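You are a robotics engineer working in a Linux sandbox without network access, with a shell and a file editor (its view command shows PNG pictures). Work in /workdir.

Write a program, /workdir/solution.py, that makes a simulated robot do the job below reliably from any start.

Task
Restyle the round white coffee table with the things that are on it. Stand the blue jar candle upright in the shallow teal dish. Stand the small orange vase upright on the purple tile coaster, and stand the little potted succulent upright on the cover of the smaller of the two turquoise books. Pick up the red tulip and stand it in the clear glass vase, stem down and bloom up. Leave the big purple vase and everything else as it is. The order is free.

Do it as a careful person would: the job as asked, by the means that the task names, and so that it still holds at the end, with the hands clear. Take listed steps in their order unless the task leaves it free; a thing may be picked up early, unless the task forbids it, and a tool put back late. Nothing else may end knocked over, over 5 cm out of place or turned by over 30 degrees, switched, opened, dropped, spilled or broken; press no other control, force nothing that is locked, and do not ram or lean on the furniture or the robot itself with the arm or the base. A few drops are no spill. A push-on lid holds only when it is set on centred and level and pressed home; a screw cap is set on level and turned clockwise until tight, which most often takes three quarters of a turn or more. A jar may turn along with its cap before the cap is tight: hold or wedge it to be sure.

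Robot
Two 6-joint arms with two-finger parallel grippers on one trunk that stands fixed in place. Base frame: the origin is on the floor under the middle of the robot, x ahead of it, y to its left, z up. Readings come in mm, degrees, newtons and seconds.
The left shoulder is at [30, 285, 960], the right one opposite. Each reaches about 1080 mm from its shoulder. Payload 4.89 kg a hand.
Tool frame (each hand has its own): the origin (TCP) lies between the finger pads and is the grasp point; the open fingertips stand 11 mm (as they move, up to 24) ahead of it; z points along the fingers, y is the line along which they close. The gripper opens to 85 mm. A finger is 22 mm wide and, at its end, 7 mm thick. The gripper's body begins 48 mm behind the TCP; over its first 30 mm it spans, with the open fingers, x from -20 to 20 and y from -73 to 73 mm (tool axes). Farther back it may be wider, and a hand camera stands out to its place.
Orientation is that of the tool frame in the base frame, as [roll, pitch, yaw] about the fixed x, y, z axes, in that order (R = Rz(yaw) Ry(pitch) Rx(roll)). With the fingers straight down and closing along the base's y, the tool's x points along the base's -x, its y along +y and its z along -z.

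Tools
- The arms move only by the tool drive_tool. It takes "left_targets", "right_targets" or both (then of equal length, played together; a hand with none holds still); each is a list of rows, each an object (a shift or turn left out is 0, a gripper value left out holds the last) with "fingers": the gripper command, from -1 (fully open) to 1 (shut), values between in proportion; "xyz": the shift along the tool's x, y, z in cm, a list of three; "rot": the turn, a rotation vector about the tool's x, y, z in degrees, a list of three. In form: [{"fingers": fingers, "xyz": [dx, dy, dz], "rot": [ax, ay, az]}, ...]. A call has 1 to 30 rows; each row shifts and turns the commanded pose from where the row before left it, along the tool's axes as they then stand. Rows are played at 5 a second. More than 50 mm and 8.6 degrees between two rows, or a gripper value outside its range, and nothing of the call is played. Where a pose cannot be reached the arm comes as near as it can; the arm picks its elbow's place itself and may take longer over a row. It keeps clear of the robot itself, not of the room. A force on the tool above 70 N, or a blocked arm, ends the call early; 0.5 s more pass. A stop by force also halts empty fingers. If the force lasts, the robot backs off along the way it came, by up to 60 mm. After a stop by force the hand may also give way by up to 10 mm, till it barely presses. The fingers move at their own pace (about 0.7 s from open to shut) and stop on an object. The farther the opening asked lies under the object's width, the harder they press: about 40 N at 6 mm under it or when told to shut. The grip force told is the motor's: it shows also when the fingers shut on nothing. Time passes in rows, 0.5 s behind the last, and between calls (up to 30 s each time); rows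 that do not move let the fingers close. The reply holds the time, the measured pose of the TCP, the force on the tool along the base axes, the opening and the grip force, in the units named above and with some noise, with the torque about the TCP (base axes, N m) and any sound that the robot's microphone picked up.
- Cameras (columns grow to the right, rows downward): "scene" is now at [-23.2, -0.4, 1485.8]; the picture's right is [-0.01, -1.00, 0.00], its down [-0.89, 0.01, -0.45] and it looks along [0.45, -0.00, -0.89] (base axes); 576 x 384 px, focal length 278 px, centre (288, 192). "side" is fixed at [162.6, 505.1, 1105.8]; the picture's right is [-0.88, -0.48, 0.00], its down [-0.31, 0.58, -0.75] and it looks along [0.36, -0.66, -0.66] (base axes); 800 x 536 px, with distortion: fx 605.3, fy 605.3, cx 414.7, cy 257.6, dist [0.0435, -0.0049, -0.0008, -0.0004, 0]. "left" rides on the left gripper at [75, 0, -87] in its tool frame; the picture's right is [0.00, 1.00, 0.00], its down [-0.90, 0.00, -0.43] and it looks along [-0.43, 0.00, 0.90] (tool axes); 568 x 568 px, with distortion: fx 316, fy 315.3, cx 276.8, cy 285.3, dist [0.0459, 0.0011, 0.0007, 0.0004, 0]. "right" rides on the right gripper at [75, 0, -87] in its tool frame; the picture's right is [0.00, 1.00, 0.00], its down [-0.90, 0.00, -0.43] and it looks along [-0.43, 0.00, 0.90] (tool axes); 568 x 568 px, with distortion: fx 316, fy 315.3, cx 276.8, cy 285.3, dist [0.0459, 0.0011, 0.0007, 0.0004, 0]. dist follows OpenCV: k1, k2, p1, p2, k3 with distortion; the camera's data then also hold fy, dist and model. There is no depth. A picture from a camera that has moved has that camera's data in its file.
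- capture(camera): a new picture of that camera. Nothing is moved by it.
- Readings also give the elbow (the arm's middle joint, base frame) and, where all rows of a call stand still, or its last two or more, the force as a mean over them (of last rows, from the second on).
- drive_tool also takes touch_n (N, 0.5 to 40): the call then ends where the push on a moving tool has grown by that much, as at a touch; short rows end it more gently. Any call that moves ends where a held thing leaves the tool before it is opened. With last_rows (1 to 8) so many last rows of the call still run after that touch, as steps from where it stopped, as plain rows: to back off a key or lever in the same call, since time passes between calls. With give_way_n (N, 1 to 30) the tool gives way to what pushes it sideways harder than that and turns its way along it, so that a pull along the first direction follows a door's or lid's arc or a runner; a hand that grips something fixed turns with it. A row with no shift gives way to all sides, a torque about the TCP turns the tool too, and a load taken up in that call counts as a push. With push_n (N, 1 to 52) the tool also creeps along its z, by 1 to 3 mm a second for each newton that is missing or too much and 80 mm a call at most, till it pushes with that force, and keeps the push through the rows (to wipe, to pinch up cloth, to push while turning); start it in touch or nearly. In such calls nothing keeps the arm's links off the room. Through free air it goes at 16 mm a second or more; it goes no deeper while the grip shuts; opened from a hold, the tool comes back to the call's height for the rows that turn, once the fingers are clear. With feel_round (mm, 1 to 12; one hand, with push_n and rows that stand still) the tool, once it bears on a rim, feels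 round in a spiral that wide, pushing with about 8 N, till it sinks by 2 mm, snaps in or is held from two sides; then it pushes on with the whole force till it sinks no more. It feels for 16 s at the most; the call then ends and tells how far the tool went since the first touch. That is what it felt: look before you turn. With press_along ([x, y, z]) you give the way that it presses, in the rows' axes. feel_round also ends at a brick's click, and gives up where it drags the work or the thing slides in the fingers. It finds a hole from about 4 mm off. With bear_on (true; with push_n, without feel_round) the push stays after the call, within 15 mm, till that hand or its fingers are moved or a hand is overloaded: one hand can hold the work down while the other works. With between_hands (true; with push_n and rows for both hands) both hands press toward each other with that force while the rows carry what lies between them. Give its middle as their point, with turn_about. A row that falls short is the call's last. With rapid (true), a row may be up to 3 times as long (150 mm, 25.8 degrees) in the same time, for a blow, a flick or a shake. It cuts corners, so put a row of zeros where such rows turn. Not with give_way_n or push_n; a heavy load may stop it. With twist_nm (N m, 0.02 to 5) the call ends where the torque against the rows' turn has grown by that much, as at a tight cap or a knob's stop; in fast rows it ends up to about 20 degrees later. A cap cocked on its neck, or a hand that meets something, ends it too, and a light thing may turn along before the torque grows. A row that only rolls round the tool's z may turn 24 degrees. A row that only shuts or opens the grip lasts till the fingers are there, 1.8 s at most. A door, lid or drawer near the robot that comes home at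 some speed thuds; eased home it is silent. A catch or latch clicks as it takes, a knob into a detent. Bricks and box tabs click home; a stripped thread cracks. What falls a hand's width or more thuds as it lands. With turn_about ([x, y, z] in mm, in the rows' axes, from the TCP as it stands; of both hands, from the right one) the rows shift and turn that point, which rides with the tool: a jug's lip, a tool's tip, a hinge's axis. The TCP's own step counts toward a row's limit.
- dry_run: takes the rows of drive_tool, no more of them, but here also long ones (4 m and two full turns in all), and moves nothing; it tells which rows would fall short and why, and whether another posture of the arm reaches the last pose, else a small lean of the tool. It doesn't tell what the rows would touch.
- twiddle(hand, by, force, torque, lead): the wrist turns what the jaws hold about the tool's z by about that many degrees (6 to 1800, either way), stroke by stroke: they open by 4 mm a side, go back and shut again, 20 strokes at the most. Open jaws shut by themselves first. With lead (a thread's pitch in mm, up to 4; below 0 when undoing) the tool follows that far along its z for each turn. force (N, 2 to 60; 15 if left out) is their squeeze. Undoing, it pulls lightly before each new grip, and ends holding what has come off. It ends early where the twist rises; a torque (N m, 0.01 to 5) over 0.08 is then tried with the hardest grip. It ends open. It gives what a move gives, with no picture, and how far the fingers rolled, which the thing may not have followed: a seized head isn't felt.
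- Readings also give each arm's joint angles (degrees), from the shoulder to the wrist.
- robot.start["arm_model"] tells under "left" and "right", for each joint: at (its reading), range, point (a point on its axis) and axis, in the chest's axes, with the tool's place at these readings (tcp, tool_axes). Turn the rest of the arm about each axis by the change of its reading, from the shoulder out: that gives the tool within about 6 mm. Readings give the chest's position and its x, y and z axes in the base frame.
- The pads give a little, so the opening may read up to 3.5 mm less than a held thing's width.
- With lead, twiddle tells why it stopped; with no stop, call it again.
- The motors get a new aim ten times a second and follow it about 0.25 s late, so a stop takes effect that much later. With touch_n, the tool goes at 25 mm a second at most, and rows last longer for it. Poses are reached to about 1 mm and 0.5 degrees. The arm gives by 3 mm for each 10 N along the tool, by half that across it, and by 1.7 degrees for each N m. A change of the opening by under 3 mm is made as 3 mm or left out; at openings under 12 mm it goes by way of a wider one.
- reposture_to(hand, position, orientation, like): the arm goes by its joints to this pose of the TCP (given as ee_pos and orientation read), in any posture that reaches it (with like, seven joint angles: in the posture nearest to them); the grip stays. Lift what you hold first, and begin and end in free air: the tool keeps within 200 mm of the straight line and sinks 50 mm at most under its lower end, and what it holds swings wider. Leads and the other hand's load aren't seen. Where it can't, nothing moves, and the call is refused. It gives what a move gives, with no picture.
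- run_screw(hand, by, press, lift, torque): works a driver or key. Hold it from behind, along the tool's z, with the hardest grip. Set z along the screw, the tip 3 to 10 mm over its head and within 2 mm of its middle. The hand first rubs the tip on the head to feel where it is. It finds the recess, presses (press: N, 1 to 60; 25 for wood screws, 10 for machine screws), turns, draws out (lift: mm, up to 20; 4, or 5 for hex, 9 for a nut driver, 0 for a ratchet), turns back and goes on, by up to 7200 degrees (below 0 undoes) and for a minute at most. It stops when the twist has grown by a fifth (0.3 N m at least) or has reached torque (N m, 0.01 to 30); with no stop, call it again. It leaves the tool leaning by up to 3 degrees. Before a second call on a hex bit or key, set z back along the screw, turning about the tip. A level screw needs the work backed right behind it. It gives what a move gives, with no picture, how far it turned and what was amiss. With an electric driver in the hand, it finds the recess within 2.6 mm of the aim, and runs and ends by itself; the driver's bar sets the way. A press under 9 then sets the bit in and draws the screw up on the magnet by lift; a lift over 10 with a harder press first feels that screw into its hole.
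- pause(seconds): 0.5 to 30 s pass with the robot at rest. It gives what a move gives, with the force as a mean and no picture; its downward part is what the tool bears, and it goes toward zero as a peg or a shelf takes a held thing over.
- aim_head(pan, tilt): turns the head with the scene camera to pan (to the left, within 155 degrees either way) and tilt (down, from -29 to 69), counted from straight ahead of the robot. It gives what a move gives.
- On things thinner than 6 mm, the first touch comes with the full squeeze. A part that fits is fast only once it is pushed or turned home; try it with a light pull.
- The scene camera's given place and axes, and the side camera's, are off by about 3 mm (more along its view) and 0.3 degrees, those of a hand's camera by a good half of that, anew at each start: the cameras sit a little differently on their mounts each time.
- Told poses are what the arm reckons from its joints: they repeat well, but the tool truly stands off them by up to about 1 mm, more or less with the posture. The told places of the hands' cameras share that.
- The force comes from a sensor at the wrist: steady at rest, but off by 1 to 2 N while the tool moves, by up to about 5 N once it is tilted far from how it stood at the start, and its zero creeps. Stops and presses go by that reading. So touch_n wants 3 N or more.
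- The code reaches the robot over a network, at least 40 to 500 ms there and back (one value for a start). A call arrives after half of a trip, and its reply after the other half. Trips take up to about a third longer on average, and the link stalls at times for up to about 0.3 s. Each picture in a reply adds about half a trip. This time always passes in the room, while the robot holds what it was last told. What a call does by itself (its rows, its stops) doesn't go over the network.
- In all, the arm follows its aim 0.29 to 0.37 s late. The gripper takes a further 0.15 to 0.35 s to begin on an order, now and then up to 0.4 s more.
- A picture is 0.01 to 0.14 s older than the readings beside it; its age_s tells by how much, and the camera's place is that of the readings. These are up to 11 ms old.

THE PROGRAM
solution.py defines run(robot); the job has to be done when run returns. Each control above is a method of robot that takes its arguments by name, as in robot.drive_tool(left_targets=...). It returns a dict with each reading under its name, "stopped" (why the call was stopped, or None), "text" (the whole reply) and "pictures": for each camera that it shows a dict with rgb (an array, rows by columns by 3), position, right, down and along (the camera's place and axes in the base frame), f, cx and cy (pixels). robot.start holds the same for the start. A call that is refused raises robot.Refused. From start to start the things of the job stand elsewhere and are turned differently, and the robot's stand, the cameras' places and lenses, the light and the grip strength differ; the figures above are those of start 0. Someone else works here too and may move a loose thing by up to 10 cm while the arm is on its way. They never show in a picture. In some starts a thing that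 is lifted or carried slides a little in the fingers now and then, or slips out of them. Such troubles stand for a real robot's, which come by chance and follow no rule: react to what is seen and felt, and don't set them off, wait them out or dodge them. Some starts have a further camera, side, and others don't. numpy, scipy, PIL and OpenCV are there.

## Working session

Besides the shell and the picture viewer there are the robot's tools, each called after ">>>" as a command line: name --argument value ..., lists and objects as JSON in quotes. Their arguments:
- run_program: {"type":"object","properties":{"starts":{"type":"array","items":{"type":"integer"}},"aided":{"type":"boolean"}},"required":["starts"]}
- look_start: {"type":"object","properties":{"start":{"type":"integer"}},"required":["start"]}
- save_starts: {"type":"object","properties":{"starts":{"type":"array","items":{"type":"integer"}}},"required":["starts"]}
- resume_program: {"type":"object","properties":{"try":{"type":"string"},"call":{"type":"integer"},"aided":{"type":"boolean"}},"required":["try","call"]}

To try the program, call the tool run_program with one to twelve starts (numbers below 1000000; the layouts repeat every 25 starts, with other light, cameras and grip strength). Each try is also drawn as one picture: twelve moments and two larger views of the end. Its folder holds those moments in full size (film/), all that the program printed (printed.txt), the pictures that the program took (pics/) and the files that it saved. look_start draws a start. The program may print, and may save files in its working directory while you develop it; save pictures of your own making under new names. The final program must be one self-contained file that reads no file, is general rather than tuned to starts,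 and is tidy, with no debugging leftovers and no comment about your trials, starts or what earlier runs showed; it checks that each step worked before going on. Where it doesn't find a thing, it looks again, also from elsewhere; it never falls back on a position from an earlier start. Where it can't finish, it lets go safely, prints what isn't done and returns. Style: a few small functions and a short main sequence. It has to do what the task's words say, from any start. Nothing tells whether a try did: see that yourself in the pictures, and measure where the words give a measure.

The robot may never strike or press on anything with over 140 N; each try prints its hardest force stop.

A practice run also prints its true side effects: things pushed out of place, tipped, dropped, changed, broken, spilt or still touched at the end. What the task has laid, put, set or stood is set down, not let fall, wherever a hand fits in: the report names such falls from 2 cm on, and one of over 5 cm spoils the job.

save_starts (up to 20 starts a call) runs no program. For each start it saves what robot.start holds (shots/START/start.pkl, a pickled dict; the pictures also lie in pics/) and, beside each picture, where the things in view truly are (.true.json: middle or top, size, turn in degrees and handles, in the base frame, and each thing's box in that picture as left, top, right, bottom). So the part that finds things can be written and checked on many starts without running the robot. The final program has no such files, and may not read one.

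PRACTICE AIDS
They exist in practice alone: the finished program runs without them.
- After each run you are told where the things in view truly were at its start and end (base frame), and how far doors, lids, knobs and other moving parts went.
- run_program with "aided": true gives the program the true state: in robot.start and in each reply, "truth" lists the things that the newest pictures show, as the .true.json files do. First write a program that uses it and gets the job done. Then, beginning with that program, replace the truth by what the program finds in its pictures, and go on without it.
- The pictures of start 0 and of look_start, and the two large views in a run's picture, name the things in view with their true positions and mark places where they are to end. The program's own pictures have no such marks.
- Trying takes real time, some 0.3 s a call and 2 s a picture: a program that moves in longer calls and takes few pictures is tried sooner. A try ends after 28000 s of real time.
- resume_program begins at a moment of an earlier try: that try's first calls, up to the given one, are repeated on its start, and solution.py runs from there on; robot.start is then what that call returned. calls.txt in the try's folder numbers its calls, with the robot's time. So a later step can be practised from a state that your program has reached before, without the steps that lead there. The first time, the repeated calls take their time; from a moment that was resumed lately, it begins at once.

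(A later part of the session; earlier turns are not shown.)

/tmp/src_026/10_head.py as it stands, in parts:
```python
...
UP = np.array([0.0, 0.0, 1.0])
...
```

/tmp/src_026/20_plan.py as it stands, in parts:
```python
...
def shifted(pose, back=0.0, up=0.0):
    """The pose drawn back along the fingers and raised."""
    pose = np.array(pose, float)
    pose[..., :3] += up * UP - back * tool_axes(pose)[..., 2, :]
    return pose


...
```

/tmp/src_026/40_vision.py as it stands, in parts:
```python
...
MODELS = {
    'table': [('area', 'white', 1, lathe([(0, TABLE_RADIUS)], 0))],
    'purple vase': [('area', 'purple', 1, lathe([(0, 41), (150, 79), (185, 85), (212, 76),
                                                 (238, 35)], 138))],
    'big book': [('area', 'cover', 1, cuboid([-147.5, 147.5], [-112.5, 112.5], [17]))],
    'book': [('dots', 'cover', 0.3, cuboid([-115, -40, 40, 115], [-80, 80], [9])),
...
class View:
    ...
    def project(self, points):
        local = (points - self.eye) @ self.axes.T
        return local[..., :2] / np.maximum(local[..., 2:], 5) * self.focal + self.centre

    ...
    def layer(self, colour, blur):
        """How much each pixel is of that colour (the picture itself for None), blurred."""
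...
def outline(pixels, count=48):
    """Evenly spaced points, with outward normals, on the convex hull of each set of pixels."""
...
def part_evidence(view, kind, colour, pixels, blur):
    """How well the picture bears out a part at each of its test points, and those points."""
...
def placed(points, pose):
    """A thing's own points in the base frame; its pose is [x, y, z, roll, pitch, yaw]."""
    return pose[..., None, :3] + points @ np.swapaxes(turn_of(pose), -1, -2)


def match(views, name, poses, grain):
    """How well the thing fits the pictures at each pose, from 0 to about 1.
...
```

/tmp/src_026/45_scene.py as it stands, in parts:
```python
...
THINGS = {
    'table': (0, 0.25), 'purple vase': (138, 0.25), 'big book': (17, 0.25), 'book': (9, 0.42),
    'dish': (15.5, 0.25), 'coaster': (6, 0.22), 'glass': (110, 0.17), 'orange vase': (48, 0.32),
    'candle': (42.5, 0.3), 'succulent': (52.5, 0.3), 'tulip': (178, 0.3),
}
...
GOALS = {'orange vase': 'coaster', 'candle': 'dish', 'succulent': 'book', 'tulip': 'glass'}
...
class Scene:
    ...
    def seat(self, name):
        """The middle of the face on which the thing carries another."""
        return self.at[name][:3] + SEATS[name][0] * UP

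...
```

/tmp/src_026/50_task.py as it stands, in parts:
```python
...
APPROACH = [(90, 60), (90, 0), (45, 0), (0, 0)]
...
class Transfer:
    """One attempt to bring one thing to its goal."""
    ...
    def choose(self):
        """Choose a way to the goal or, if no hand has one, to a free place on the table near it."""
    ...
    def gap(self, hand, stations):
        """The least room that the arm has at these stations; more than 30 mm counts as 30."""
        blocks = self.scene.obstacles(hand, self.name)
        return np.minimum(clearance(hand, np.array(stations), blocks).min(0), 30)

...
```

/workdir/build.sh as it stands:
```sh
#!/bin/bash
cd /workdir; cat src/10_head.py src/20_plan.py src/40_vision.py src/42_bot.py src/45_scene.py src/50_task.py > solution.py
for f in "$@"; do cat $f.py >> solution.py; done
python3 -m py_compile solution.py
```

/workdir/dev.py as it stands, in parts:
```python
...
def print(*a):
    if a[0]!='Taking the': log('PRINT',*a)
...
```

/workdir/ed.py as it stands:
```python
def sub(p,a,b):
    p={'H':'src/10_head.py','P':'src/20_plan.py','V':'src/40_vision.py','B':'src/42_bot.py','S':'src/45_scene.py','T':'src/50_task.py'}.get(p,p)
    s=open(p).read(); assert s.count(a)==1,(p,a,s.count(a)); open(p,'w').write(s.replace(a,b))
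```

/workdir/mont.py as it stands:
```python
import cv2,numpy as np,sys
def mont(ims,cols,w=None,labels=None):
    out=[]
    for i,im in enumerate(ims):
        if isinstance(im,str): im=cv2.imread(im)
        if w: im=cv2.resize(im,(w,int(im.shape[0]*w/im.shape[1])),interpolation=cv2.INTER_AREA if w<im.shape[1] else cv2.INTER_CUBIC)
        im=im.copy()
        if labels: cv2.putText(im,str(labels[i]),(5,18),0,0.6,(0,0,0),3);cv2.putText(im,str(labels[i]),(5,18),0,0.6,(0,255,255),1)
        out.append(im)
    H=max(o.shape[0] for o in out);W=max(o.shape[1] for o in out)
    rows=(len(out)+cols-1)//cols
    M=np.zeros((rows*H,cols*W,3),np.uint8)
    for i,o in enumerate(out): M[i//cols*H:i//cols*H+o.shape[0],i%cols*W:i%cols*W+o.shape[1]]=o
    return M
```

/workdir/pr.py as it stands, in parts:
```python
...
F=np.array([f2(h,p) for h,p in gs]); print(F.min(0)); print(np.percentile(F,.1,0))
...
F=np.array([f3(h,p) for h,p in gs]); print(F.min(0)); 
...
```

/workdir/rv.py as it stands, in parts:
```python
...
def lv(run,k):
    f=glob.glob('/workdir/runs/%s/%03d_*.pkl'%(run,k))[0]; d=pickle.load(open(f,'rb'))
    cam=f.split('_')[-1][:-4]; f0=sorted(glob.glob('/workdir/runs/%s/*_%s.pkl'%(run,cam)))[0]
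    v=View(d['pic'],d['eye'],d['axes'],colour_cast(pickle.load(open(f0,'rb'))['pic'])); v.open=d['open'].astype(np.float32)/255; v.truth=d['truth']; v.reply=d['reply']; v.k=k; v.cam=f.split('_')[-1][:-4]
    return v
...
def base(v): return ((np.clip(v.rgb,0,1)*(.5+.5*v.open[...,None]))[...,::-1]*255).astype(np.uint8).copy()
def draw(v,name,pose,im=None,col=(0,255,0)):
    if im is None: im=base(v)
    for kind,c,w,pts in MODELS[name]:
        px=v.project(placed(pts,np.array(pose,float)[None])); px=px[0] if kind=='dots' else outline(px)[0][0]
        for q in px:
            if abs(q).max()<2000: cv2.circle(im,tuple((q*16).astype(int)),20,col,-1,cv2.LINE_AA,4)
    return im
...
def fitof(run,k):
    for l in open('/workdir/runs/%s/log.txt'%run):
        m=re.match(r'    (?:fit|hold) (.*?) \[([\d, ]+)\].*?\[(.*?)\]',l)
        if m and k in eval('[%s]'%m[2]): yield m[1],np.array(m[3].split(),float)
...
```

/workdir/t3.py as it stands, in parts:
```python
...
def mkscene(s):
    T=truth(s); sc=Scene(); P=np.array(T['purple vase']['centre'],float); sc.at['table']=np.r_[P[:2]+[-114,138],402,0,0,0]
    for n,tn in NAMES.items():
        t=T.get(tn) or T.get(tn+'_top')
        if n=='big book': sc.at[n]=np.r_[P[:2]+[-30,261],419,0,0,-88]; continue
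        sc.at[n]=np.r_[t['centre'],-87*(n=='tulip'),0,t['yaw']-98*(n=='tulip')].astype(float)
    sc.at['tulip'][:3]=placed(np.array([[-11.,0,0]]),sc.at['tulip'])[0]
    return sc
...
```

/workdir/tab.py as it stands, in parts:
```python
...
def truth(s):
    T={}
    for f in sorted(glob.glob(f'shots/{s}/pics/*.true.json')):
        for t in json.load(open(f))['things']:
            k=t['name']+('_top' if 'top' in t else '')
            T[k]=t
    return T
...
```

```bash
cd /workdir && python3 - <<'EOF'
from ed import sub
sub('P',"""    'purple vase': [(0, 100, 62), (100, 232, 85), (232, 300, 30)],
""","""    'purple vase': [(0, 70, 56), (70, 105, 66), (105, 135, 76), (135, 232, 85), (232, 300, 30)],
""")
sub('T',"COMPASS = np.arange(-180.0, 180, 10)","COMPASS = np.arange(-180.0, 180, 5)")
EOF
./build.sh; cat > t11.py <<'EOF'
from t10 import *
rng=np.random.default_rng(int(sys.argv[1]))
for k in range(8):
    sc=mkscene(4)
    for n in ('orange vase','candle'): sc.at[n]=np.r_[sc.seat(GOALS[n])+THINGS[n][0]*UP,0,0,0]
    name='succulent'; sc.at[name][:2]=764,-178
    for o in ('purple vase','glass',name): sc.at[o][:2]+=rng.normal(0,3,2)*(k>0)
    for tr in range(6):
        t=Transfer(None,sc,name,tr); t0=time.time()
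        try: t.choose()
        except Trouble as e: continue
        print(k,tr,t.goal,t.hand,t.grip,t.pick,t.place,'%.0f %.0f'%(t.gap(t.hand,[shifted(t.pick,*a) for a in APPROACH]),t.gap(t.hand,[shifted(t.place,*a) for a in APPROACH])),'%.0fs'%(time.time()-t0)); break
    else: print(k,'FAIL')
EOF
(python3 t11.py 0 > /tmp/c0 & python3 t11.py 1 > /tmp/c1; wait); cat /tmp/c0 /tmp/c1; (python3 t3.py 0 > /tmp/b0 & python3 t3.py 1 > /tmp/b1; wait); cat /tmp/b0 /tmp/b1 | cut -c1-200
```

```text
0 0 book right (8, 45, 0, 55) [ 764. -178.  456.   90.   45.] [863.  95. 509.  10.  45.] 0 14 0s
1 0 book left (8, 45, 0, 55) [ 762. -178.  456.  -45.   45.] [888. 115. 509. -45.  45.] 9 30 0s
2 0 book right (5, 53, 0, 53) [ 762. -179.  454.   85.   53.] [863.  95. 507.  10.  53.] 4 6 0s
3 0 book left (8, 45, 0, 55) [ 762. -177.  456.  -45.   45.] [888. 115. 509. -45.  45.] 2 30 0s
4 0 book left (8, 45, 0, 55) [ 763. -177.  456.  -45.   45.] [888. 115. 509. -45.  45.] 9 30 0s
5 0 book right (5, 53, 0, 53) [ 765. -177.  454.   85.   53.] [858. 115. 507.  15.  53.] 4 4 0s
6 0 book left (8, 45, 0, 55) [ 760. -173.  456.  -45.   45.] [888. 115. 509. -45.  45.] 2 30 0s
7 0 book left (8, 45, 0, 55) [ 768. -172.  456.  -40.   45.] [888. 115. 509. -40.  45.] 6 30 0s
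0 0 book right (8, 45, 0, 55) [ 764. -178.  456.   90.   45.] [863.  95. 509.  10.  45.] 0 14 0s
1 0 book right (5, 53, 0, 53) [ 764. -176.  454.   90.   53.] [858. 115. 507.  15.  53.] 6 4 0s
2 0 book right (8, 45, 0, 55) [ 764. -179.  456.   90.   45.] [863.  95. 509.  10.  45.] 3 14 0s
3 0 book right (5, 53, 0, 53) [ 768. -175.  454.   85.   53.] [863.  95. 507.  10.  53.] 5 5 0s
4 1 table right (6, -60, 0, 50) [ 765. -177.  452.  -95.  -60.] [719. -88. 452. 110. -60.] 4 16 0s
5 0 book left (8, 45, 0, 55) [ 766. -176.  456.  -45.   45.] [888. 115. 509. -45.  45.] 4 30 0s
6 0 book left (8, 45, 0, 55) [ 760. -180.  456.  -45.   45.] [888. 115. 509. -45.  45.] 1 30 0s
7 0 book right (8, 45, 0, 55) [ 764. -180.  456.   90.   45.] [863.  95. 509.  10.  45.] 2 14 0s
0 l p45 y-30>-60 c31/33 z553 2s | l p30 y-65>-65 c42/17 z542 1s | r p45 y90>-15 c32/32 z715 2s | r p75 y-98>-100 c4/30 z945 3s
2 l p45 y-10>20 c30/33 z553 2s | l p30 y-135>-135 c31/17 z545 1s | r p45 y115>10 c31/18 z720 o32 2s | r p55 y-98>-100 c16/55 z945 2s
4 l p45 y-10>20 c30/33 z552 1s | l p30 y-55>-55 c42/17 z542 1s | r p45 y90>10 c32/14 z719 o32 2s | r p55 y-98>-100 c16/55 z945 3s
6 l p45 y-10>10 c30/33 z553 3s | l p15 y-25>-25 c31/16 z542 1s | r p45 y90>-5 c32/30 z719 o15 2s | l p65 y-98>-100 c16/33 z945 1s
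8 l p45 y-30>-60 c31/31 z553 1s | r p30 y-95>-110 c30/17 z543 1s | r p45 y90>-5 c32/30 z718 o15 2s | r p65 y82>80 c16/36 z945 2s
10 l p45 y-10>20 c30/33 z553 2s | l p30 y-50>-50 c42/17 z542 1s | r p45 y120>-5 c33/30 z721 o15 2s | r p55 y-98>-100 c16/55 z945 2s
12 l p45 y-30>-65 c31/33 z552 1s | l p30 y-65>-65 c35/17 z543 1s | r p45 y70>-5 c36/30 z712 o15 2s | r p55 y-98>-100 c16/55 z945 3s
14 l p45 y-30>-65 c31/33 z553 1s | l p30 y-65>-65 c35/17 z544 1s | r p35 y65>0 c38/12 z725 o30 2s | r p55 y-98>-100 c16/54 z945 3s
16 l p45 y-30>-60 c31/33 z552 1s | l p30 y-65>-65 c42/17 z542 1s | RELAY | r p-45 y-70>110 c41/29 z642 o112 2s | l p35 y-45>-45 c32/43 z571 1s | r p55 y-98>-100 c16/55 z945 3s
18 l p45 y-30>-70 c31/30 z551 1s | l p30 y-130>-130 c34/17 z544 1s | r p45 y80>5 c35/25 z717 o30 2s | r p55 y-98>-100 c16/55 z945 3s
20 l p45 y-10>10 c30/33 z552 2s | r p30 y-60>-60 c30/17 z544 1s | r p45 y65>-15 c35/32 z710 3s | r p55 y-98>-100 c16/55 z945 3s
22 l p45 y-10>-5 c30/32 z554 1s | r p15 y-45>-45 c31/16 z541 1s | l p35 y-70>-70 c37/43 z571 1s | r p55 y-98>-100 c16/55 z945 3s
24 l p45 y-10>25 c30/33 z551 2s | l p30 y-145>-145 c27/17 z544 1s | r p35 y65>-5 c39/7 z725 o32 2s | r p55 y-98>-100 c16/51 z945 3s
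1 l p45 y-30>-60 c31/33 z551 1s | r p30 y-65>-65 c35/17 z544 1s | r p45 y90>15 c32/16 z719 o30 2s | r p55 y-98>-100 c16/55 z945 3s
3 l p45 y-10>20 c30/33 z553 3s | l p30 y-135>-135 c34/17 z545 1s | r p45 y75>5 c36/30 z718 o30 2s | r p55 y-98>-100 c16/53 z945 3s
5 l p35 y-105>-105 c33/33 z552 1s | l p30 y-65>-65 c37/17 z543 1s | r p45 y90>10 c32/22 z719 o30 2s | r p55 y-98>-100 c16/55 z945 3s
7 l p45 y-10>20 c30/33 z553 2s | l p30 y-130>-130 c35/17 z545 1s | r p45 y60>-5 c36/14 z724 o32 1s | r p55 y-98>-100 c16/55 z945 3s
9 l p45 y-10>20 c30/33 z553 1s | l p30 y-60>-60 c42/17 z541 1s | r p45 y120>20 c21/5 z727 o32 2s | r p55 y-98>-100 c16/49 z945 1s
11 l p35 y-105>-105 c33/33 z552 1s | l p30 y-65>-65 c36/17 z543 1s | r p45 y95>10 c32/8 z719 o32 2s | r p55 y-98>-100 c16/55 z945 3s
13 l p35 y-125>-125 c33/33 z552 1s | l p30 y-130>-130 c35/17 z544 1s | r p45 y75>5 c39/30 z713 o30 2s | r p55 y-97>-95 c16/55 z945 3s
15 l p45 y-10>20 c30/33 z551 3s | l p30 y-70>-70 c35/17 z544 1s | r p45 y105>-5 c32/29 z721 o15 2s | r p55 y-98>-100 c16/54 z945 2s
17 l p45 y-10>15 c30/33 z552 2s | r p30 y-115>-130 c32/17 z540 1s | r p45 y90>-10 c32/26 z722 2s | r p55 y-98>-100 c16/55 z945 3s
19 l p45 y-30>-65 c31/31 z551 1s | l p30 y-50>-50 c42/17 z541 1s | r p45 y90>-5 c32/30 z718 o15 2s | r p55 y-98>-100 c16/55 z945 3s
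21 l p45 y-10>25 c30/33 z552 2s | l p30 y-135>-135 c30/17 z545 1s | r p45 y90>10 c32/25 z719 o30 2s | r p55 y-98>-100 c16/55 z945 3s
23 l p45 y-10>20 c30/29 z551 2s | r p15 y-25>-25 c31/16 z540 1s | r p45 y90>-5 c32/30 z717 o15 2s | r p55 y-98>-100 c16/55 z945 3s
```

```bash
cd /workdir; ./build.sh dev
```

```text
(no output)
```

>>> run_program --starts '[104,112,113,114,115,116,117,118,119,120,121,122]' --aided true

```text
start 104: the program ran to its end; ended at 280 s after 138 calls; force stops 0; side effects: none; picture: runs/027_start104/film.png
truly, at the start (base frame, mm): jar candle middle [642.0, -93.0, 444.0], turned 83.0 degrees; teal dish middle [633.0, 122.0, 418.0], turned -174.0 degrees; small orange vase middle [883.0, 95.0, 502.0], turned -90.0 degrees; tile coaster middle [638.0, 275.0, 408.0], turned 99.0 degrees; succulent middle [763.0, -270.0, 454.0], turned -90.0 degrees; Sea Glass book middle [888.0, 115.0, 445.0], turned -94.0 degrees; red tulip middle [489.0, -10.0, 421.0], turned -90.0 degrees; glass vase top [633.0, -230.0, 414.0], turned -90.0 degrees; glass vase middle [633.0, -230.0, 512.0], turned -90.0 degrees; purple vase middle [883.0, -126.0, 540.0], turned -90.0 degrees; flowering branch middle [886.0, -104.0, 676.0], turned -90.0 degrees; Coastal Houses book middle [853.0, 135.0, 419.0], turned -88.0 degrees
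truly, at the end (base frame, mm): jar candle middle [633.0, 124.0, 450.0], turned 83.0 degrees; teal dish middle [633.0, 122.0, 418.0], turned -174.0 degrees; small orange vase middle [643.0, 278.0, 462.0], turned -60.0 degrees; tile coaster middle [638.0, 275.0, 408.0], turned 99.0 degrees; succulent middle [865.0, 95.0, 506.0], turned -170.0 degrees; Sea Glass book middle [888.0, 115.0, 445.0], turned -94.0 degrees; red tulip middle [641.0, -231.0, 589.0], turned -27.0 degrees

start 112: the program ran to its end; ended at 291 s after 162 calls; force stops 0; side effects: none; picture: runs/027_start112/film.png
truly, at the start (base frame, mm): jar candle middle [555.0, -39.0, 444.0], turned 19.0 degrees; teal dish middle [515.0, 106.0, 418.0], turned -90.0 degrees; small orange vase middle [800.0, 96.0, 502.0], turned -90.0 degrees; tile coaster middle [550.0, 251.0, 408.0], turned -90.0 degrees; succulent middle [680.0, -269.0, 454.0], turned -90.0 degrees; Sea Glass book middle [805.0, 116.0, 445.0], turned -94.0 degrees; red tulip middle [406.0, -9.0, 421.0], turned -90.0 degrees; glass vase top [544.0, -206.0, 414.0], turned 161.0 degrees; glass vase middle [544.0, -206.0, 512.0], turned 161.0 degrees; Coastal Houses book middle [770.0, 136.0, 419.0], turned -88.0 degrees; flowering branch middle [803.0, -103.0, 676.0], turned -90.0 degrees; purple vase middle [800.0, -125.0, 540.0], turned -90.0 degrees
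truly, at the end (base frame, mm): jar candle middle [515.0, 108.0, 450.0], turned 19.0 degrees; teal dish middle [515.0, 106.0, 418.0], turned -90.0 degrees; small orange vase middle [551.0, 249.0, 462.0], turned -121.0 degrees; tile coaster middle [550.0, 251.0, 408.0], turned -90.0 degrees; succulent middle [786.0, 117.0, 506.0], turned -169.0 degrees; Sea Glass book middle [805.0, 116.0, 445.0], turned -94.0 degrees; red tulip middle [554.0, -213.0, 592.0], turned -39.0 degrees

start 113: the program ran to its end; ended at 260 s after 147 calls; force stops 0; side effects: none; picture: runs/027_start113/film.png
truly, at the start (base frame, mm): jar candle middle [527.0, -27.0, 444.0], turned 75.0 degrees; teal dish middle [515.0, 143.0, 418.0], turned -90.0 degrees; small orange vase middle [800.0, 133.0, 502.0], turned -90.0 degrees; tile coaster middle [528.0, 305.0, 408.0], turned -70.0 degrees; succulent middle [680.0, -232.0, 454.0], turned -90.0 degrees; Sea Glass book middle [805.0, 153.0, 445.0], turned -94.0 degrees; red tulip middle [390.0, 54.0, 421.0], turned -89.0 degrees; glass vase top [541.0, -175.0, 414.0], turned 91.0 degrees; flowering branch middle [803.0, -66.0, 676.0], turned -90.0 degrees; glass vase middle [541.0, -175.0, 512.0], turned 91.0 degrees; purple vase middle [800.0, -88.0, 540.0], turned -90.0 degrees; Coastal Houses book middle [770.0, 173.0, 419.0], turned -88.0 degrees
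truly, at the end (base frame, mm): jar candle middle [516.0, 145.0, 450.0], turned 75.0 degrees; teal dish middle [515.0, 143.0, 418.0], turned -90.0 degrees; small orange vase middle [526.0, 302.0, 462.0], turned -86.0 degrees; tile coaster middle [528.0, 305.0, 408.0], turned -70.0 degrees; succulent middle [774.0, 153.0, 506.0], turned -174.0 degrees; Sea Glass book middle [805.0, 153.0, 445.0], turned -94.0 degrees; red tulip middle [548.0, -192.0, 587.0], turned -55.0 degrees

start 114: the program ran to its end; ended at 296 s after 162 calls; force stops 0; side effects: none; picture: runs/027_start114/film.png
truly, at the start (base frame, mm): jar candle middle [606.0, -26.0, 444.0], turned -143.0 degrees; teal dish middle [565.0, 122.0, 418.0], turned -90.0 degrees; small orange vase middle [850.0, 112.0, 502.0], turned -90.0 degrees; tile coaster middle [600.0, 267.0, 408.0], turned -90.0 degrees; succulent middle [730.0, -253.0, 454.0], turned -90.0 degrees; Sea Glass book middle [855.0, 132.0, 445.0], turned -94.0 degrees; red tulip middle [456.0, 7.0, 421.0], turned -90.0 degrees; glass vase middle [606.0, -168.0, 512.0], turned -162.0 degrees; purple vase middle [850.0, -109.0, 540.0], turned -90.0 degrees; Coastal Houses book middle [820.0, 152.0, 419.0], turned -88.0 degrees; flowering branch middle [853.0, -87.0, 676.0], turned -90.0 degrees
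truly, at the end (base frame, mm): jar candle middle [565.0, 123.0, 450.0], turned -145.0 degrees; teal dish middle [565.0, 122.0, 418.0], turned -90.0 degrees; small orange vase middle [601.0, 264.0, 462.0], turned -119.0 degrees; tile coaster middle [600.0, 267.0, 408.0], turned -90.0 degrees; succulent middle [829.0, 114.0, 506.0], turned -158.0 degrees; Sea Glass book middle [855.0, 132.0, 445.0], turned -94.0 degrees; red tulip middle [615.0, -186.0, 587.0], turned -37.0 degrees

start 115: the program ran to its end; ended at 313 s after 173 calls; force stops 0; side effects: none; picture: runs/027_start115/film.png
truly, at the start (base frame, mm): jar candle middle [560.0, -39.0, 444.0], turned 124.0 degrees; teal dish middle [515.0, 119.0, 418.0], turned -90.0 degrees; small orange vase middle [800.0, 109.0, 502.0], turned -90.0 degrees; tile coaster middle [546.0, 284.0, 408.0], turned 72.0 degrees; succulent middle [680.0, -256.0, 454.0], turned -90.0 degrees; Sea Glass book middle [805.0, 129.0, 445.0], turned -94.0 degrees; red tulip middle [406.0, 4.0, 421.0], turned -90.0 degrees; glass vase top [560.0, -216.0, 414.0], turned 94.0 degrees; flowering branch middle [803.0, -90.0, 676.0], turned -90.0 degrees; glass vase middle [560.0, -216.0, 512.0], turned 94.0 degrees; purple vase middle [800.0, -112.0, 540.0], turned -90.0 degrees; Coastal Houses book middle [770.0, 149.0, 419.0], turned -88.0 degrees
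truly, at the end (base frame, mm): jar candle middle [516.0, 120.0, 450.0], turned 124.0 degrees; teal dish middle [515.0, 119.0, 418.0], turned -90.0 degrees; small orange vase middle [548.0, 284.0, 462.0], turned -54.0 degrees; tile coaster middle [546.0, 284.0, 408.0], turned 72.0 degrees; succulent middle [795.0, 129.0, 506.0], turned 171.0 degrees; Sea Glass book middle [805.0, 129.0, 445.0], turned -94.0 degrees; red tulip middle [565.0, -235.0, 587.0], turned -52.0 degrees

start 116: the program ran to its end; ended at 330 s after 164 calls; force stops 0; side effects: none; picture: runs/027_start116/film.png
truly, at the start (base frame, mm): jar candle middle [742.0, -98.0, 444.0], turned 123.0 degrees; teal dish middle [647.0, 105.0, 418.0], turned -90.0 degrees; small orange vase middle [932.0, 95.0, 502.0], turned -90.0 degrees; tile coaster middle [682.0, 250.0, 408.0], turned -90.0 degrees; succulent middle [812.0, -270.0, 454.0], turned -90.0 degrees; Sea Glass book middle [937.0, 115.0, 445.0], turned -94.0 degrees; red tulip middle [538.0, -10.0, 421.0], turned -90.0 degrees; glass vase middle [682.0, -230.0, 512.0], turned -90.0 degrees; purple vase middle [932.0, -126.0, 540.0], turned -90.0 degrees; Coastal Houses book middle [902.0, 135.0, 419.0], turned -88.0 degrees; flowering branch middle [935.0, -104.0, 676.0], turned -90.0 degrees
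truly, at the end (base frame, mm): jar candle middle [646.0, 107.0, 450.0], turned 123.0 degrees; teal dish middle [647.0, 105.0, 418.0], turned -90.0 degrees; small orange vase middle [683.0, 248.0, 462.0], turned -117.0 degrees; tile coaster middle [682.0, 250.0, 408.0], turned -90.0 degrees; succulent middle [938.0, 110.0, 506.0], turned 140.0 degrees; Sea Glass book middle [937.0, 115.0, 445.0], turned -94.0 degrees; red tulip middle [688.0, -247.0, 586.0], turned -62.0 degrees

start 117: the program ran to its end; ended at 260 s after 139 calls; force stops 0; side effects: none; picture: runs/027_start117/film.png
truly, at the start (base frame, mm): jar candle middle [608.0, -177.0, 444.0], turned 175.0 degrees; teal dish middle [565.0, 27.0, 418.0], turned -90.0 degrees; small orange vase middle [850.0, 17.0, 502.0], turned -90.0 degrees; tile coaster middle [615.0, 199.0, 408.0], turned -52.0 degrees; succulent middle [730.0, -348.0, 454.0], turned -90.0 degrees; Sea Glass book middle [855.0, 37.0, 445.0], turned -94.0 degrees; red tulip middle [456.0, -88.0, 421.0], turned -90.0 degrees; glass vase middle [600.0, -308.0, 512.0], turned -90.0 degrees; flowering branch middle [853.0, -182.0, 676.0], turned -90.0 degrees; purple vase middle [850.0, -204.0, 540.0], turned -90.0 degrees; Coastal Houses book middle [820.0, 57.0, 419.0], turned -88.0 degrees
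truly, at the end (base frame, mm): jar candle middle [566.0, 29.0, 450.0], turned 156.0 degrees; teal dish middle [565.0, 27.0, 418.0], turned -90.0 degrees; small orange vase middle [615.0, 201.0, 462.0], turned -70.0 degrees; tile coaster middle [615.0, 199.0, 408.0], turned -52.0 degrees; succulent middle [861.0, 34.0, 506.0], turned 170.0 degrees; Sea Glass book middle [855.0, 37.0, 445.0], turned -94.0 degrees; red tulip middle [610.0, -301.0, 589.0], turned -36.0 degrees; glass vase middle [600.0, -308.0, 512.0], turned -90.0 degrees

start 118: the program ran to its end; ended at 275 s after 148 calls; force stops 0; side effects: none; picture: runs/027_start118/film.png
truly, at the start (base frame, mm): jar candle middle [581.0, -34.0, 444.0], turned -128.0 degrees; teal dish middle [565.0, 105.0, 418.0], turned -90.0 degrees; small orange vase middle [850.0, 95.0, 502.0], turned -90.0 degrees; tile coaster middle [578.0, 255.0, 408.0], turned 4.0 degrees; succulent middle [730.0, -270.0, 454.0], turned -90.0 degrees; Sea Glass book middle [855.0, 115.0, 445.0], turned -94.0 degrees; red tulip middle [456.0, -10.0, 421.0], turned -90.0 degrees; glass vase top [594.0, -221.0, 414.0], turned -61.0 degrees; glass vase middle [594.0, -221.0, 512.0], turned -61.0 degrees; flowering branch middle [853.0, -104.0, 676.0], turned -90.0 degrees; purple vase middle [850.0, -126.0, 540.0], turned -90.0 degrees; Coastal Houses book middle [820.0, 135.0, 419.0], turned -88.0 degrees
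truly, at the end (base frame, mm): jar candle middle [563.0, 108.0, 450.0], turned -123.0 degrees; teal dish middle [565.0, 105.0, 418.0], turned -90.0 degrees; small orange vase middle [577.0, 249.0, 462.0], turned -90.0 degrees; tile coaster middle [578.0, 255.0, 408.0], turned 4.0 degrees; succulent middle [826.0, 115.0, 506.0], turned -163.0 degrees; Sea Glass book middle [855.0, 115.0, 445.0], turned -94.0 degrees; red tulip middle [597.0, -240.0, 587.0], turned -55.0 degrees

start 119: the program ran to its end; ended at 265 s after 139 calls; force stops 0; side effects: none; picture: runs/027_start119/film.png
truly, at the start (base frame, mm): jar candle middle [652.0, -108.0, 444.0], turned 14.0 degrees; teal dish middle [515.0, 105.0, 418.0], turned -90.0 degrees; small orange vase middle [800.0, 95.0, 502.0], turned -90.0 degrees; tile coaster middle [545.0, 258.0, 408.0], turned -160.0 degrees; succulent middle [680.0, -270.0, 454.0], turned -90.0 degrees; Sea Glass book middle [805.0, 115.0, 445.0], turned -94.0 degrees; red tulip middle [406.0, -10.0, 421.0], turned -90.0 degrees; glass vase middle [550.0, -230.0, 512.0], turned -90.0 degrees; purple vase middle [800.0, -126.0, 540.0], turned -90.0 degrees; flowering branch middle [803.0, -104.0, 676.0], turned -90.0 degrees; Coastal Houses book middle [770.0, 135.0, 419.0], turned -88.0 degrees
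truly, at the end (base frame, mm): jar candle middle [514.0, 106.0, 450.0], turned 14.0 degrees; teal dish middle [515.0, 105.0, 418.0], turned -90.0 degrees; small orange vase middle [546.0, 255.0, 462.0], turned -121.0 degrees; tile coaster middle [545.0, 258.0, 408.0], turned -160.0 degrees; succulent middle [793.0, 116.0, 506.0], turned 175.0 degrees; Sea Glass book middle [805.0, 115.0, 445.0], turned -94.0 degrees; red tulip middle [556.0, -249.0, 587.0], turned -46.0 degrees

start 120: the program ran to its end; ended at 337 s after 148 calls; force stops 0; side effects: none; picture: runs/027_start120/film.png
truly, at the start (base frame, mm): jar candle middle [594.0, -187.0, 444.0], turned -70.0 degrees; teal dish middle [565.0, -22.0, 418.0], turned -90.0 degrees; small orange vase middle [850.0, -32.0, 502.0], turned -90.0 degrees; tile coaster middle [609.0, 152.0, 408.0], turned 98.0 degrees; succulent middle [730.0, -397.0, 454.0], turned -90.0 degrees; Sea Glass book middle [855.0, -12.0, 445.0], turned -94.0 degrees; red tulip middle [456.0, -137.0, 421.0], turned -90.0 degrees; glass vase top [594.0, -329.0, 414.0], turned -74.0 degrees; glass vase middle [594.0, -329.0, 512.0], turned -74.0 degrees; purple vase middle [850.0, -253.0, 540.0], turned -90.0 degrees; flowering branch middle [853.0, -231.0, 676.0], turned -90.0 degrees; Coastal Houses book middle [820.0, 8.0, 419.0], turned -88.0 degrees
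truly, at the end (base frame, mm): jar candle middle [564.0, -21.0, 450.0], turned -71.0 degrees; teal dish middle [565.0, -22.0, 418.0], turned -90.0 degrees; small orange vase middle [609.0, 151.0, 462.0], turned -149.0 degrees; tile coaster middle [609.0, 152.0, 408.0], turned 98.0 degrees; succulent middle [856.0, -11.0, 506.0], turned -170.0 degrees; Sea Glass book middle [855.0, -12.0, 445.0], turned -94.0 degrees; red tulip middle [602.0, -329.0, 589.0], turned -27.0 degrees; glass vase middle [594.0, -329.0, 512.0], turned -74.0 degrees

start 121: the program ran to its end; ended at 292 s after 147 calls; force stops 0; side effects: none; picture: runs/027_start121/film.png
truly, at the start (base frame, mm): jar candle middle [572.0, -49.0, 444.0], turned -22.0 degrees; teal dish middle [565.0, 108.0, 418.0], turned -90.0 degrees; small orange vase middle [850.0, 98.0, 502.0], turned -90.0 degrees; tile coaster middle [590.0, 287.0, 408.0], turned -98.0 degrees; succulent middle [730.0, -267.0, 454.0], turned -90.0 degrees; Sea Glass book middle [855.0, 118.0, 445.0], turned -94.0 degrees; red tulip middle [456.0, -7.0, 421.0], turned -90.0 degrees; glass vase top [600.0, -227.0, 414.0], turned -90.0 degrees; glass vase middle [600.0, -227.0, 512.0], turned -90.0 degrees; flowering branch middle [853.0, -101.0, 676.0], turned -90.0 degrees; purple vase middle [850.0, -123.0, 540.0], turned -90.0 degrees; Coastal Houses book middle [820.0, 138.0, 419.0], turned -88.0 degrees
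truly, at the end (base frame, mm): jar candle middle [566.0, 109.0, 450.0], turned -22.0 degrees; teal dish middle [565.0, 108.0, 418.0], turned -90.0 degrees; small orange vase middle [595.0, 289.0, 462.0], turned -50.0 degrees; tile coaster middle [590.0, 287.0, 408.0], turned -98.0 degrees; succulent middle [825.0, 120.0, 506.0], turned -125.0 degrees; Sea Glass book middle [855.0, 118.0, 445.0], turned -94.0 degrees; red tulip middle [602.0, -246.0, 587.0], turned -62.0 degrees

start 122: the program ran to its end; ended at 269 s after 148 calls; force stops 0; side effects: none; picture: runs/027_start122/film.png
truly, at the start (base frame, mm): jar candle middle [558.0, -184.0, 444.0], turned 6.0 degrees; teal dish middle [565.0, 16.0, 418.0], turned -90.0 degrees; small orange vase middle [850.0, 6.0, 502.0], turned -90.0 degrees; tile coaster middle [631.0, 160.0, 408.0], turned 94.0 degrees; succulent middle [701.0, -174.0, 454.0], turned -175.0 degrees; Sea Glass book middle [855.0, 26.0, 445.0], turned -94.0 degrees; red tulip middle [456.0, -99.0, 421.0], turned -90.0 degrees; glass vase top [600.0, -305.0, 414.0], turned 101.0 degrees; glass vase middle [600.0, -305.0, 512.0], turned 101.0 degrees; flowering branch middle [853.0, -193.0, 676.0], turned -90.0 degrees; Coastal Houses book middle [820.0, 46.0, 419.0], turned -88.0 degrees; purple vase middle [850.0, -215.0, 540.0], turned -90.0 degrees
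truly, at the end (base frame, mm): jar candle middle [564.0, 18.0, 450.0], turned 7.0 degrees; teal dish middle [565.0, 16.0, 418.0], turned -90.0 degrees; small orange vase middle [631.0, 163.0, 462.0], turned -63.0 degrees; tile coaster middle [631.0, 160.0, 408.0], turned 94.0 degrees; succulent middle [856.0, 30.0, 506.0], turned -174.0 degrees; Sea Glass book middle [855.0, 26.0, 445.0], turned -94.0 degrees; red tulip middle [609.0, -322.0, 587.0], turned -46.0 degrees
```

```bash
cd /workdir && python3 sm.py '027_*'
```

```text
== runs/027_start104
S3 [oran>coas l45] S19 [cand>dish l30] S35 [succ>book r45] S51 [tuli>glas r55] S67 !All four things stand in their places. END real 577 cpu 81
== runs/027_start112
S3 [oran>coas l45] S19 [cand>dish l30] S35 [succ>book r45] hold40:slid26,s0.48,e3 !Trouble: it has slid too far in the jaws S45 [succ>book r45] S61 [tuli>glas r55] S77 !All four things stand in their places. END real 610 cpu 92
== runs/027_start113
S3 [oran>coas l35] S19 [cand>dish l30] hold30:slid0,s0.27,e1 S35 [succ>book r45] [succ>book r45] hold48:slid3,s0.57,e7 hold51:slid0,s0.58,e7 S56 [tuli>glas r55] S72 !All four things stand in their places. END real 559 cpu 83
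== runs/027_start114
S3 [oran>coas l45] S19 [cand>dish l30] #53the held thing left the tool; the commanded p !Trouble: it slipped out of the jaws S29 [cand>dish l15] S45 [succ>book r45] S61 [tuli>glas r55] S77 !All four things stand in their places. END real 636 cpu 92
== runs/027_start115
S3 [oran>coas l45] S19 [cand>dish l30] fit22:candle,s0.46,e18 [cand>dish l30] fit28:candle,s0.47,e17 [cand>dish l30] fit34:candle,s0.46,e19 !Trouble: the jaws could not be brought round it S40 [cand>dish l15] hold51:slid0,s0.25,e3 S56 [succ>book r45] S72 [tuli>glas r55] S88 !All four things stand in their places. END real 647 cpu 98
== runs/027_start116
S3 [oran>coas l45] S19 [cand>dish l30] hold30:slid8,s0.26,e8 S35 [succ>tabl r35] S45 [succ>book l35] S61 [tuli>glas r55] fit72:glass,s0.17,e3 S77 !All four things stand in their places. END real 718 cpu 93
== runs/027_start117
S3 [oran>coas l45] S19 [cand>dish r30] S35 [succ>book r45] hold43:slid9,s0.51,e7 S51 [tuli>glas r55] S67 !All four things stand in their places. END real 566 cpu 83
== runs/027_start118
S3 [oran>coas l35] S19 [cand>dish l30] [cand>dish l30] hold35:slid0,s0.27,e3 S40 [succ>book r45] S56 [tuli>glas r55] S72 !All four things stand in their places. END real 583 cpu 83
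== runs/027_start119
S3 [oran>coas l45] S19 [cand>dish l30] hold30:slid0,s0.26,e2 S35 [succ>book r45] S51 [tuli>glas r55] S67 !All four things stand in their places. END real 588 cpu 83
== runs/027_start120
S3 [oran>coas l45] [oran>coas l45] S24 [cand>dish r30] S40 [succ>book r45] S56 [tuli>glas r55] S72 !All four things stand in their places. END real 683 cpu 86
== runs/027_start121
S3 [oran>coas l45] S19 [cand>dish l30] S35 [succ>book r45] [succ>book r45] S56 [tuli>glas r55] S72 !All four things stand in their places. END real 643 cpu 86
== runs/027_start122
S3 [oran>coas l45] [oran>coas l45] S24 [cand>dish r30] S40 [succ>book l35] S56 [tuli>glas r55] S72 !All four things stand in their places. END real 596 cpu 85
```

```bash
cd /workdir; grep -n "candle" runs/027_start115/log.txt | head -24 | cut -c1-170; python3 - <<'EOF'
from rv import *
run='027_start115'; ims=[]
for k in (21,22):
    v=lv(run,k); T=v.truth['jar candle']; p=np.r_[T['centre'],0,0,0.]; F=list(fitof(run,k))
    im=base(v); draw(v,'candle',p,im,(0,255,0)); draw(v,'candle',F[0][1],im,(255,0,255)); ims.append(im)
    print(match([v],'candle',p[None],.7),match([v],'candle',F[0][1][None],.7))
ims.append((lv(run,22).layer('blue',0)[...,None]*np.array([255,255,255])).astype(np.uint8))
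cv2.imwrite('v/c115.png',cv2.resize(np.hstack(ims),None,fx=.8,fy=.8))
EOF
```

```text
30:CHOOSE candle dish left (4, 30, 0, 56) [0. 0. 0.] [564.1 -41.1 458.  -70.   30. ] [517.5 115.5 464.  -70.   30. ]
33:    fit candle [20] [561.3 -40.2 444.5   0.    0.    0. ] 0.43 err [ 1.3 -1.2  0.5] tilt 0  
35:    fit candle [21] [561.2 -41.5 444.5   0.    0.    0. ] 0.36 err [ 1.2 -2.5  0.5] tilt 0  
37:    fit candle [22] [561.1 -57.  444.5   0.    0.    0. ] 0.46 err [  1.1 -18.    0.5] tilt 0 BIG  
39:    fit candle [23, 24, 25] [561.7 -41.3 444.5   0.    0.    0. ] 0.46 err [ 1.7 -2.3  0.5] tilt 0  
40:CHOOSE candle dish left (4, 30, 0, 56) [0. 0. 0.] [561.7 -41.3 458.  -70.   30. ] [517.5 115.5 464.  -70.   30. ]
42:    fit candle [26] [561.1 -39.8 444.5   0.    0.    0. ] 0.42 err [ 1.1 -0.8  0.5] tilt 0  
44:    fit candle [27] [561.3 -41.1 444.5   0.    0.    0. ] 0.35 err [ 1.3 -2.1  0.5] tilt 0  
46:    fit candle [28] [561.2 -56.4 444.5   0.    0.    0. ] 0.47 err [  1.2 -17.4   0.5] tilt 0 BIG  
48:    fit candle [29, 30, 31] [561.4 -40.3 444.5   0.    0.    0. ] 0.46 err [ 1.4 -1.3  0.5] tilt 0  
49:CHOOSE candle dish left (4, 30, 0, 56) [0. 0. 0.] [561.4 -40.3 458.  -70.   30. ] [517.5 115.5 464.  -70.   30. ]
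51:    fit candle [32] [560.9 -40.2 444.5   0.    0.    0. ] 0.42 err [ 0.9 -1.2  0.5] tilt 0  
53:    fit candle [33] [560.9 -41.4 444.5   0.    0.    0. ] 0.35 err [ 0.9 -2.4  0.5] tilt 0  
55:    fit candle [34] [561.3 -57.7 444.5   0.    0.    0. ] 0.46 err [  1.3 -18.7   0.5] tilt 0 BIG  
57:    fit candle [35, 36, 37] [562.3 -41.9 444.5   0.    0.    0. ] 0.44 err [ 2.3 -2.9  0.5] tilt 0  
61:CHOOSE candle dish left (4, 15, 0, 55) [0. 0. 0.] [ 564.5  -41.4  457.  -145.    15. ] [ 518.5  114.4  463.  -145.    15. ]
64:    fit candle [41] [558.3 -39.6 444.5   0.    0.    0. ] 0.42 err [-1.7 -0.6  0.5] tilt 0  
66:    fit candle [42] [559.  -39.5 444.5   0.    0.    0. ] 0.34 err [-1.  -0.5  0.5] tilt 0  
68:    fit candle [43] [558.1 -39.6 444.5   0.    0.    0. ] 0.42 err [-1.9 -0.6  0.5] tilt 0  
72:    hold candle [45, 46, 47] slid 3.91 [559.3 -38.3 487.6   0.1   0.1  -0. ] 0.48 err [ 0.3 -0.3  3.6] tilt 0
74:    hold candle [48, 49, 50] slid 0.00 [518.9 114.  510.7   0.   -0.4  -0.3] 0.46 err [ 0.9 -0.   2.7] tilt 0
79:    hold candle [51, 52, 53] slid 0.00 [516.  119.7 453.7   0.1   0.2  -0.4] 0.25 err [0.  0.7 2.7] tilt 0
86:SURVEY t 178.60 pic 56 cpu 9 missing [] done ['orange vase', 'candle'] 
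112:SURVEY t 240.30 pic 72 cpu 10 missing [] done ['orange vase', 'candle', 'succulent'] 
[0.3] [0.4]
[0.3] [0.5]
```

View /workdir/v/c115.png

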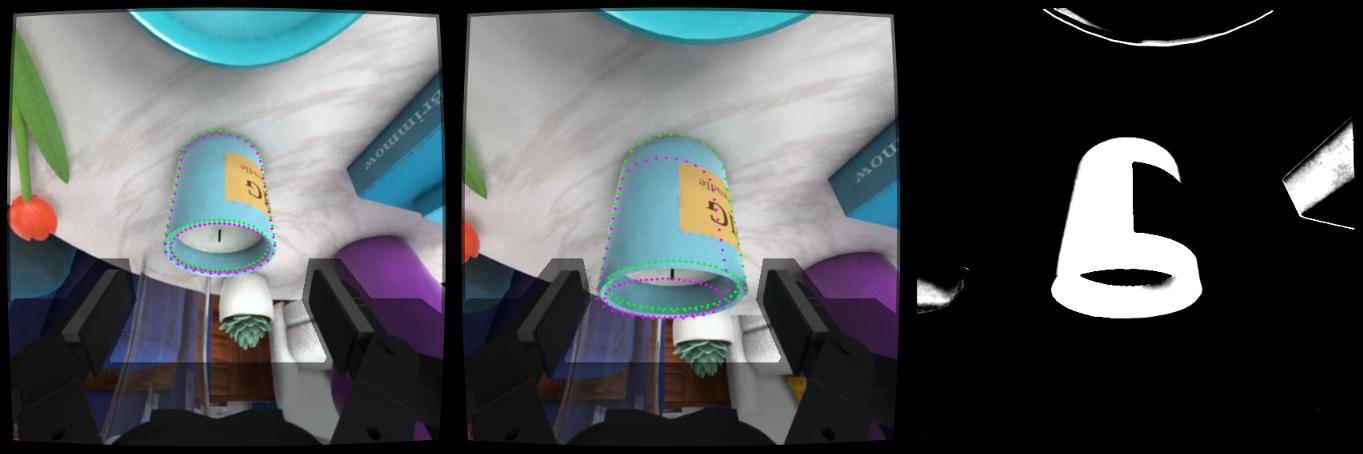

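```bash
cd /workdir && cat ce.py; python3 - <<'EOF'
from rv import *
v=lv('027_start115',22); T=v.truth['jar candle']; p=np.r_[T['centre'],0,0,0.]; q=next(fitof('027_start115',22))[1]
for pose in (p,p+[1,-2,.5,0,0,0],q):
    print([ '%.2f'%part_evidence(v,k,c,v.project(placed(pts,pose[None])),1.6)[0].mean() for k,c,w,pts in MODELS['candle']])
hsv=cv2.cvtColor(v.rgb,cv2.COLOR_RGB2HSV); print(np.percentile(hsv[215:235,283:300].reshape(-1,3)*[1,100,100],[10,50,90],0))
im=cv2.resize(base(v)[150:420,150:400],None,fx=3,fy=3,interpolation=cv2.INTER_CUBIC)
for kind,c,w,pts in MODELS['candle']:
    for x in outline(v.project(placed(pts,p[None])))[0][0]: cv2.circle(im,tuple((((x-150)+.5)*3).astype(int)),2,(0,255,0),-1)
cv2.imwrite('v/c115b.png',im)
EOF
```

```text
# errors of the three close-in fits along and across the heading, and widths
import re,glob,sys,numpy as np
np.set_printoptions(suppress=True,precision=1,linewidth=200)
R={}
for d in [r for a in sys.argv[1:] for r in sorted(glob.glob('runs/'+a))]:
    F=[]
    for l in open(d+'/log.txt'):
        if l.startswith('CHOOSE'):
            m=re.match(r'CHOOSE (.*?) (\w+) (left|right) \((.*?)\) \[.*?\] \[(.*?)\]',l); name=m[1]; pick=np.array(m[5].split(),float); F=[]; g=m[4].split(',')[1]
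        m=re.match(r'    fit (.*?) \[\d+\] \[(.*?)\] (\S+) err \[(.*?)\] tilt (\d+)',l)
        if m and m[1]==name and name!='tulip' and int(m[5])<5:
            e=np.array(m[4].split(),float); a=np.radians(pick[3]); F.append([e[0]*np.cos(a)+e[1]*np.sin(a),e[1]*np.cos(a)-e[0]*np.sin(a)])
        m=re.search(r'jaws 0 -> (\S+)',l)
        if m and len(F)==3: R.setdefault((name,g),[]).append(np.r_[np.array(F).T.ravel(),float(m[1])])
for k,a in sorted(R.items()):
    a=np.array(a)
    if len(a)>3: print(k,len(a),'\n mean',a.mean(0),'sd',a.std(0),'\n min',a.min(0),'max',a.max(0))
['0.43', '0.22']
['0.51', '0.29']
['0.50', '0.54']
[[39.3 49.9 78.4]
 [39.9 50.7 81.5]
 [40.7 51.4 84.5]]
```

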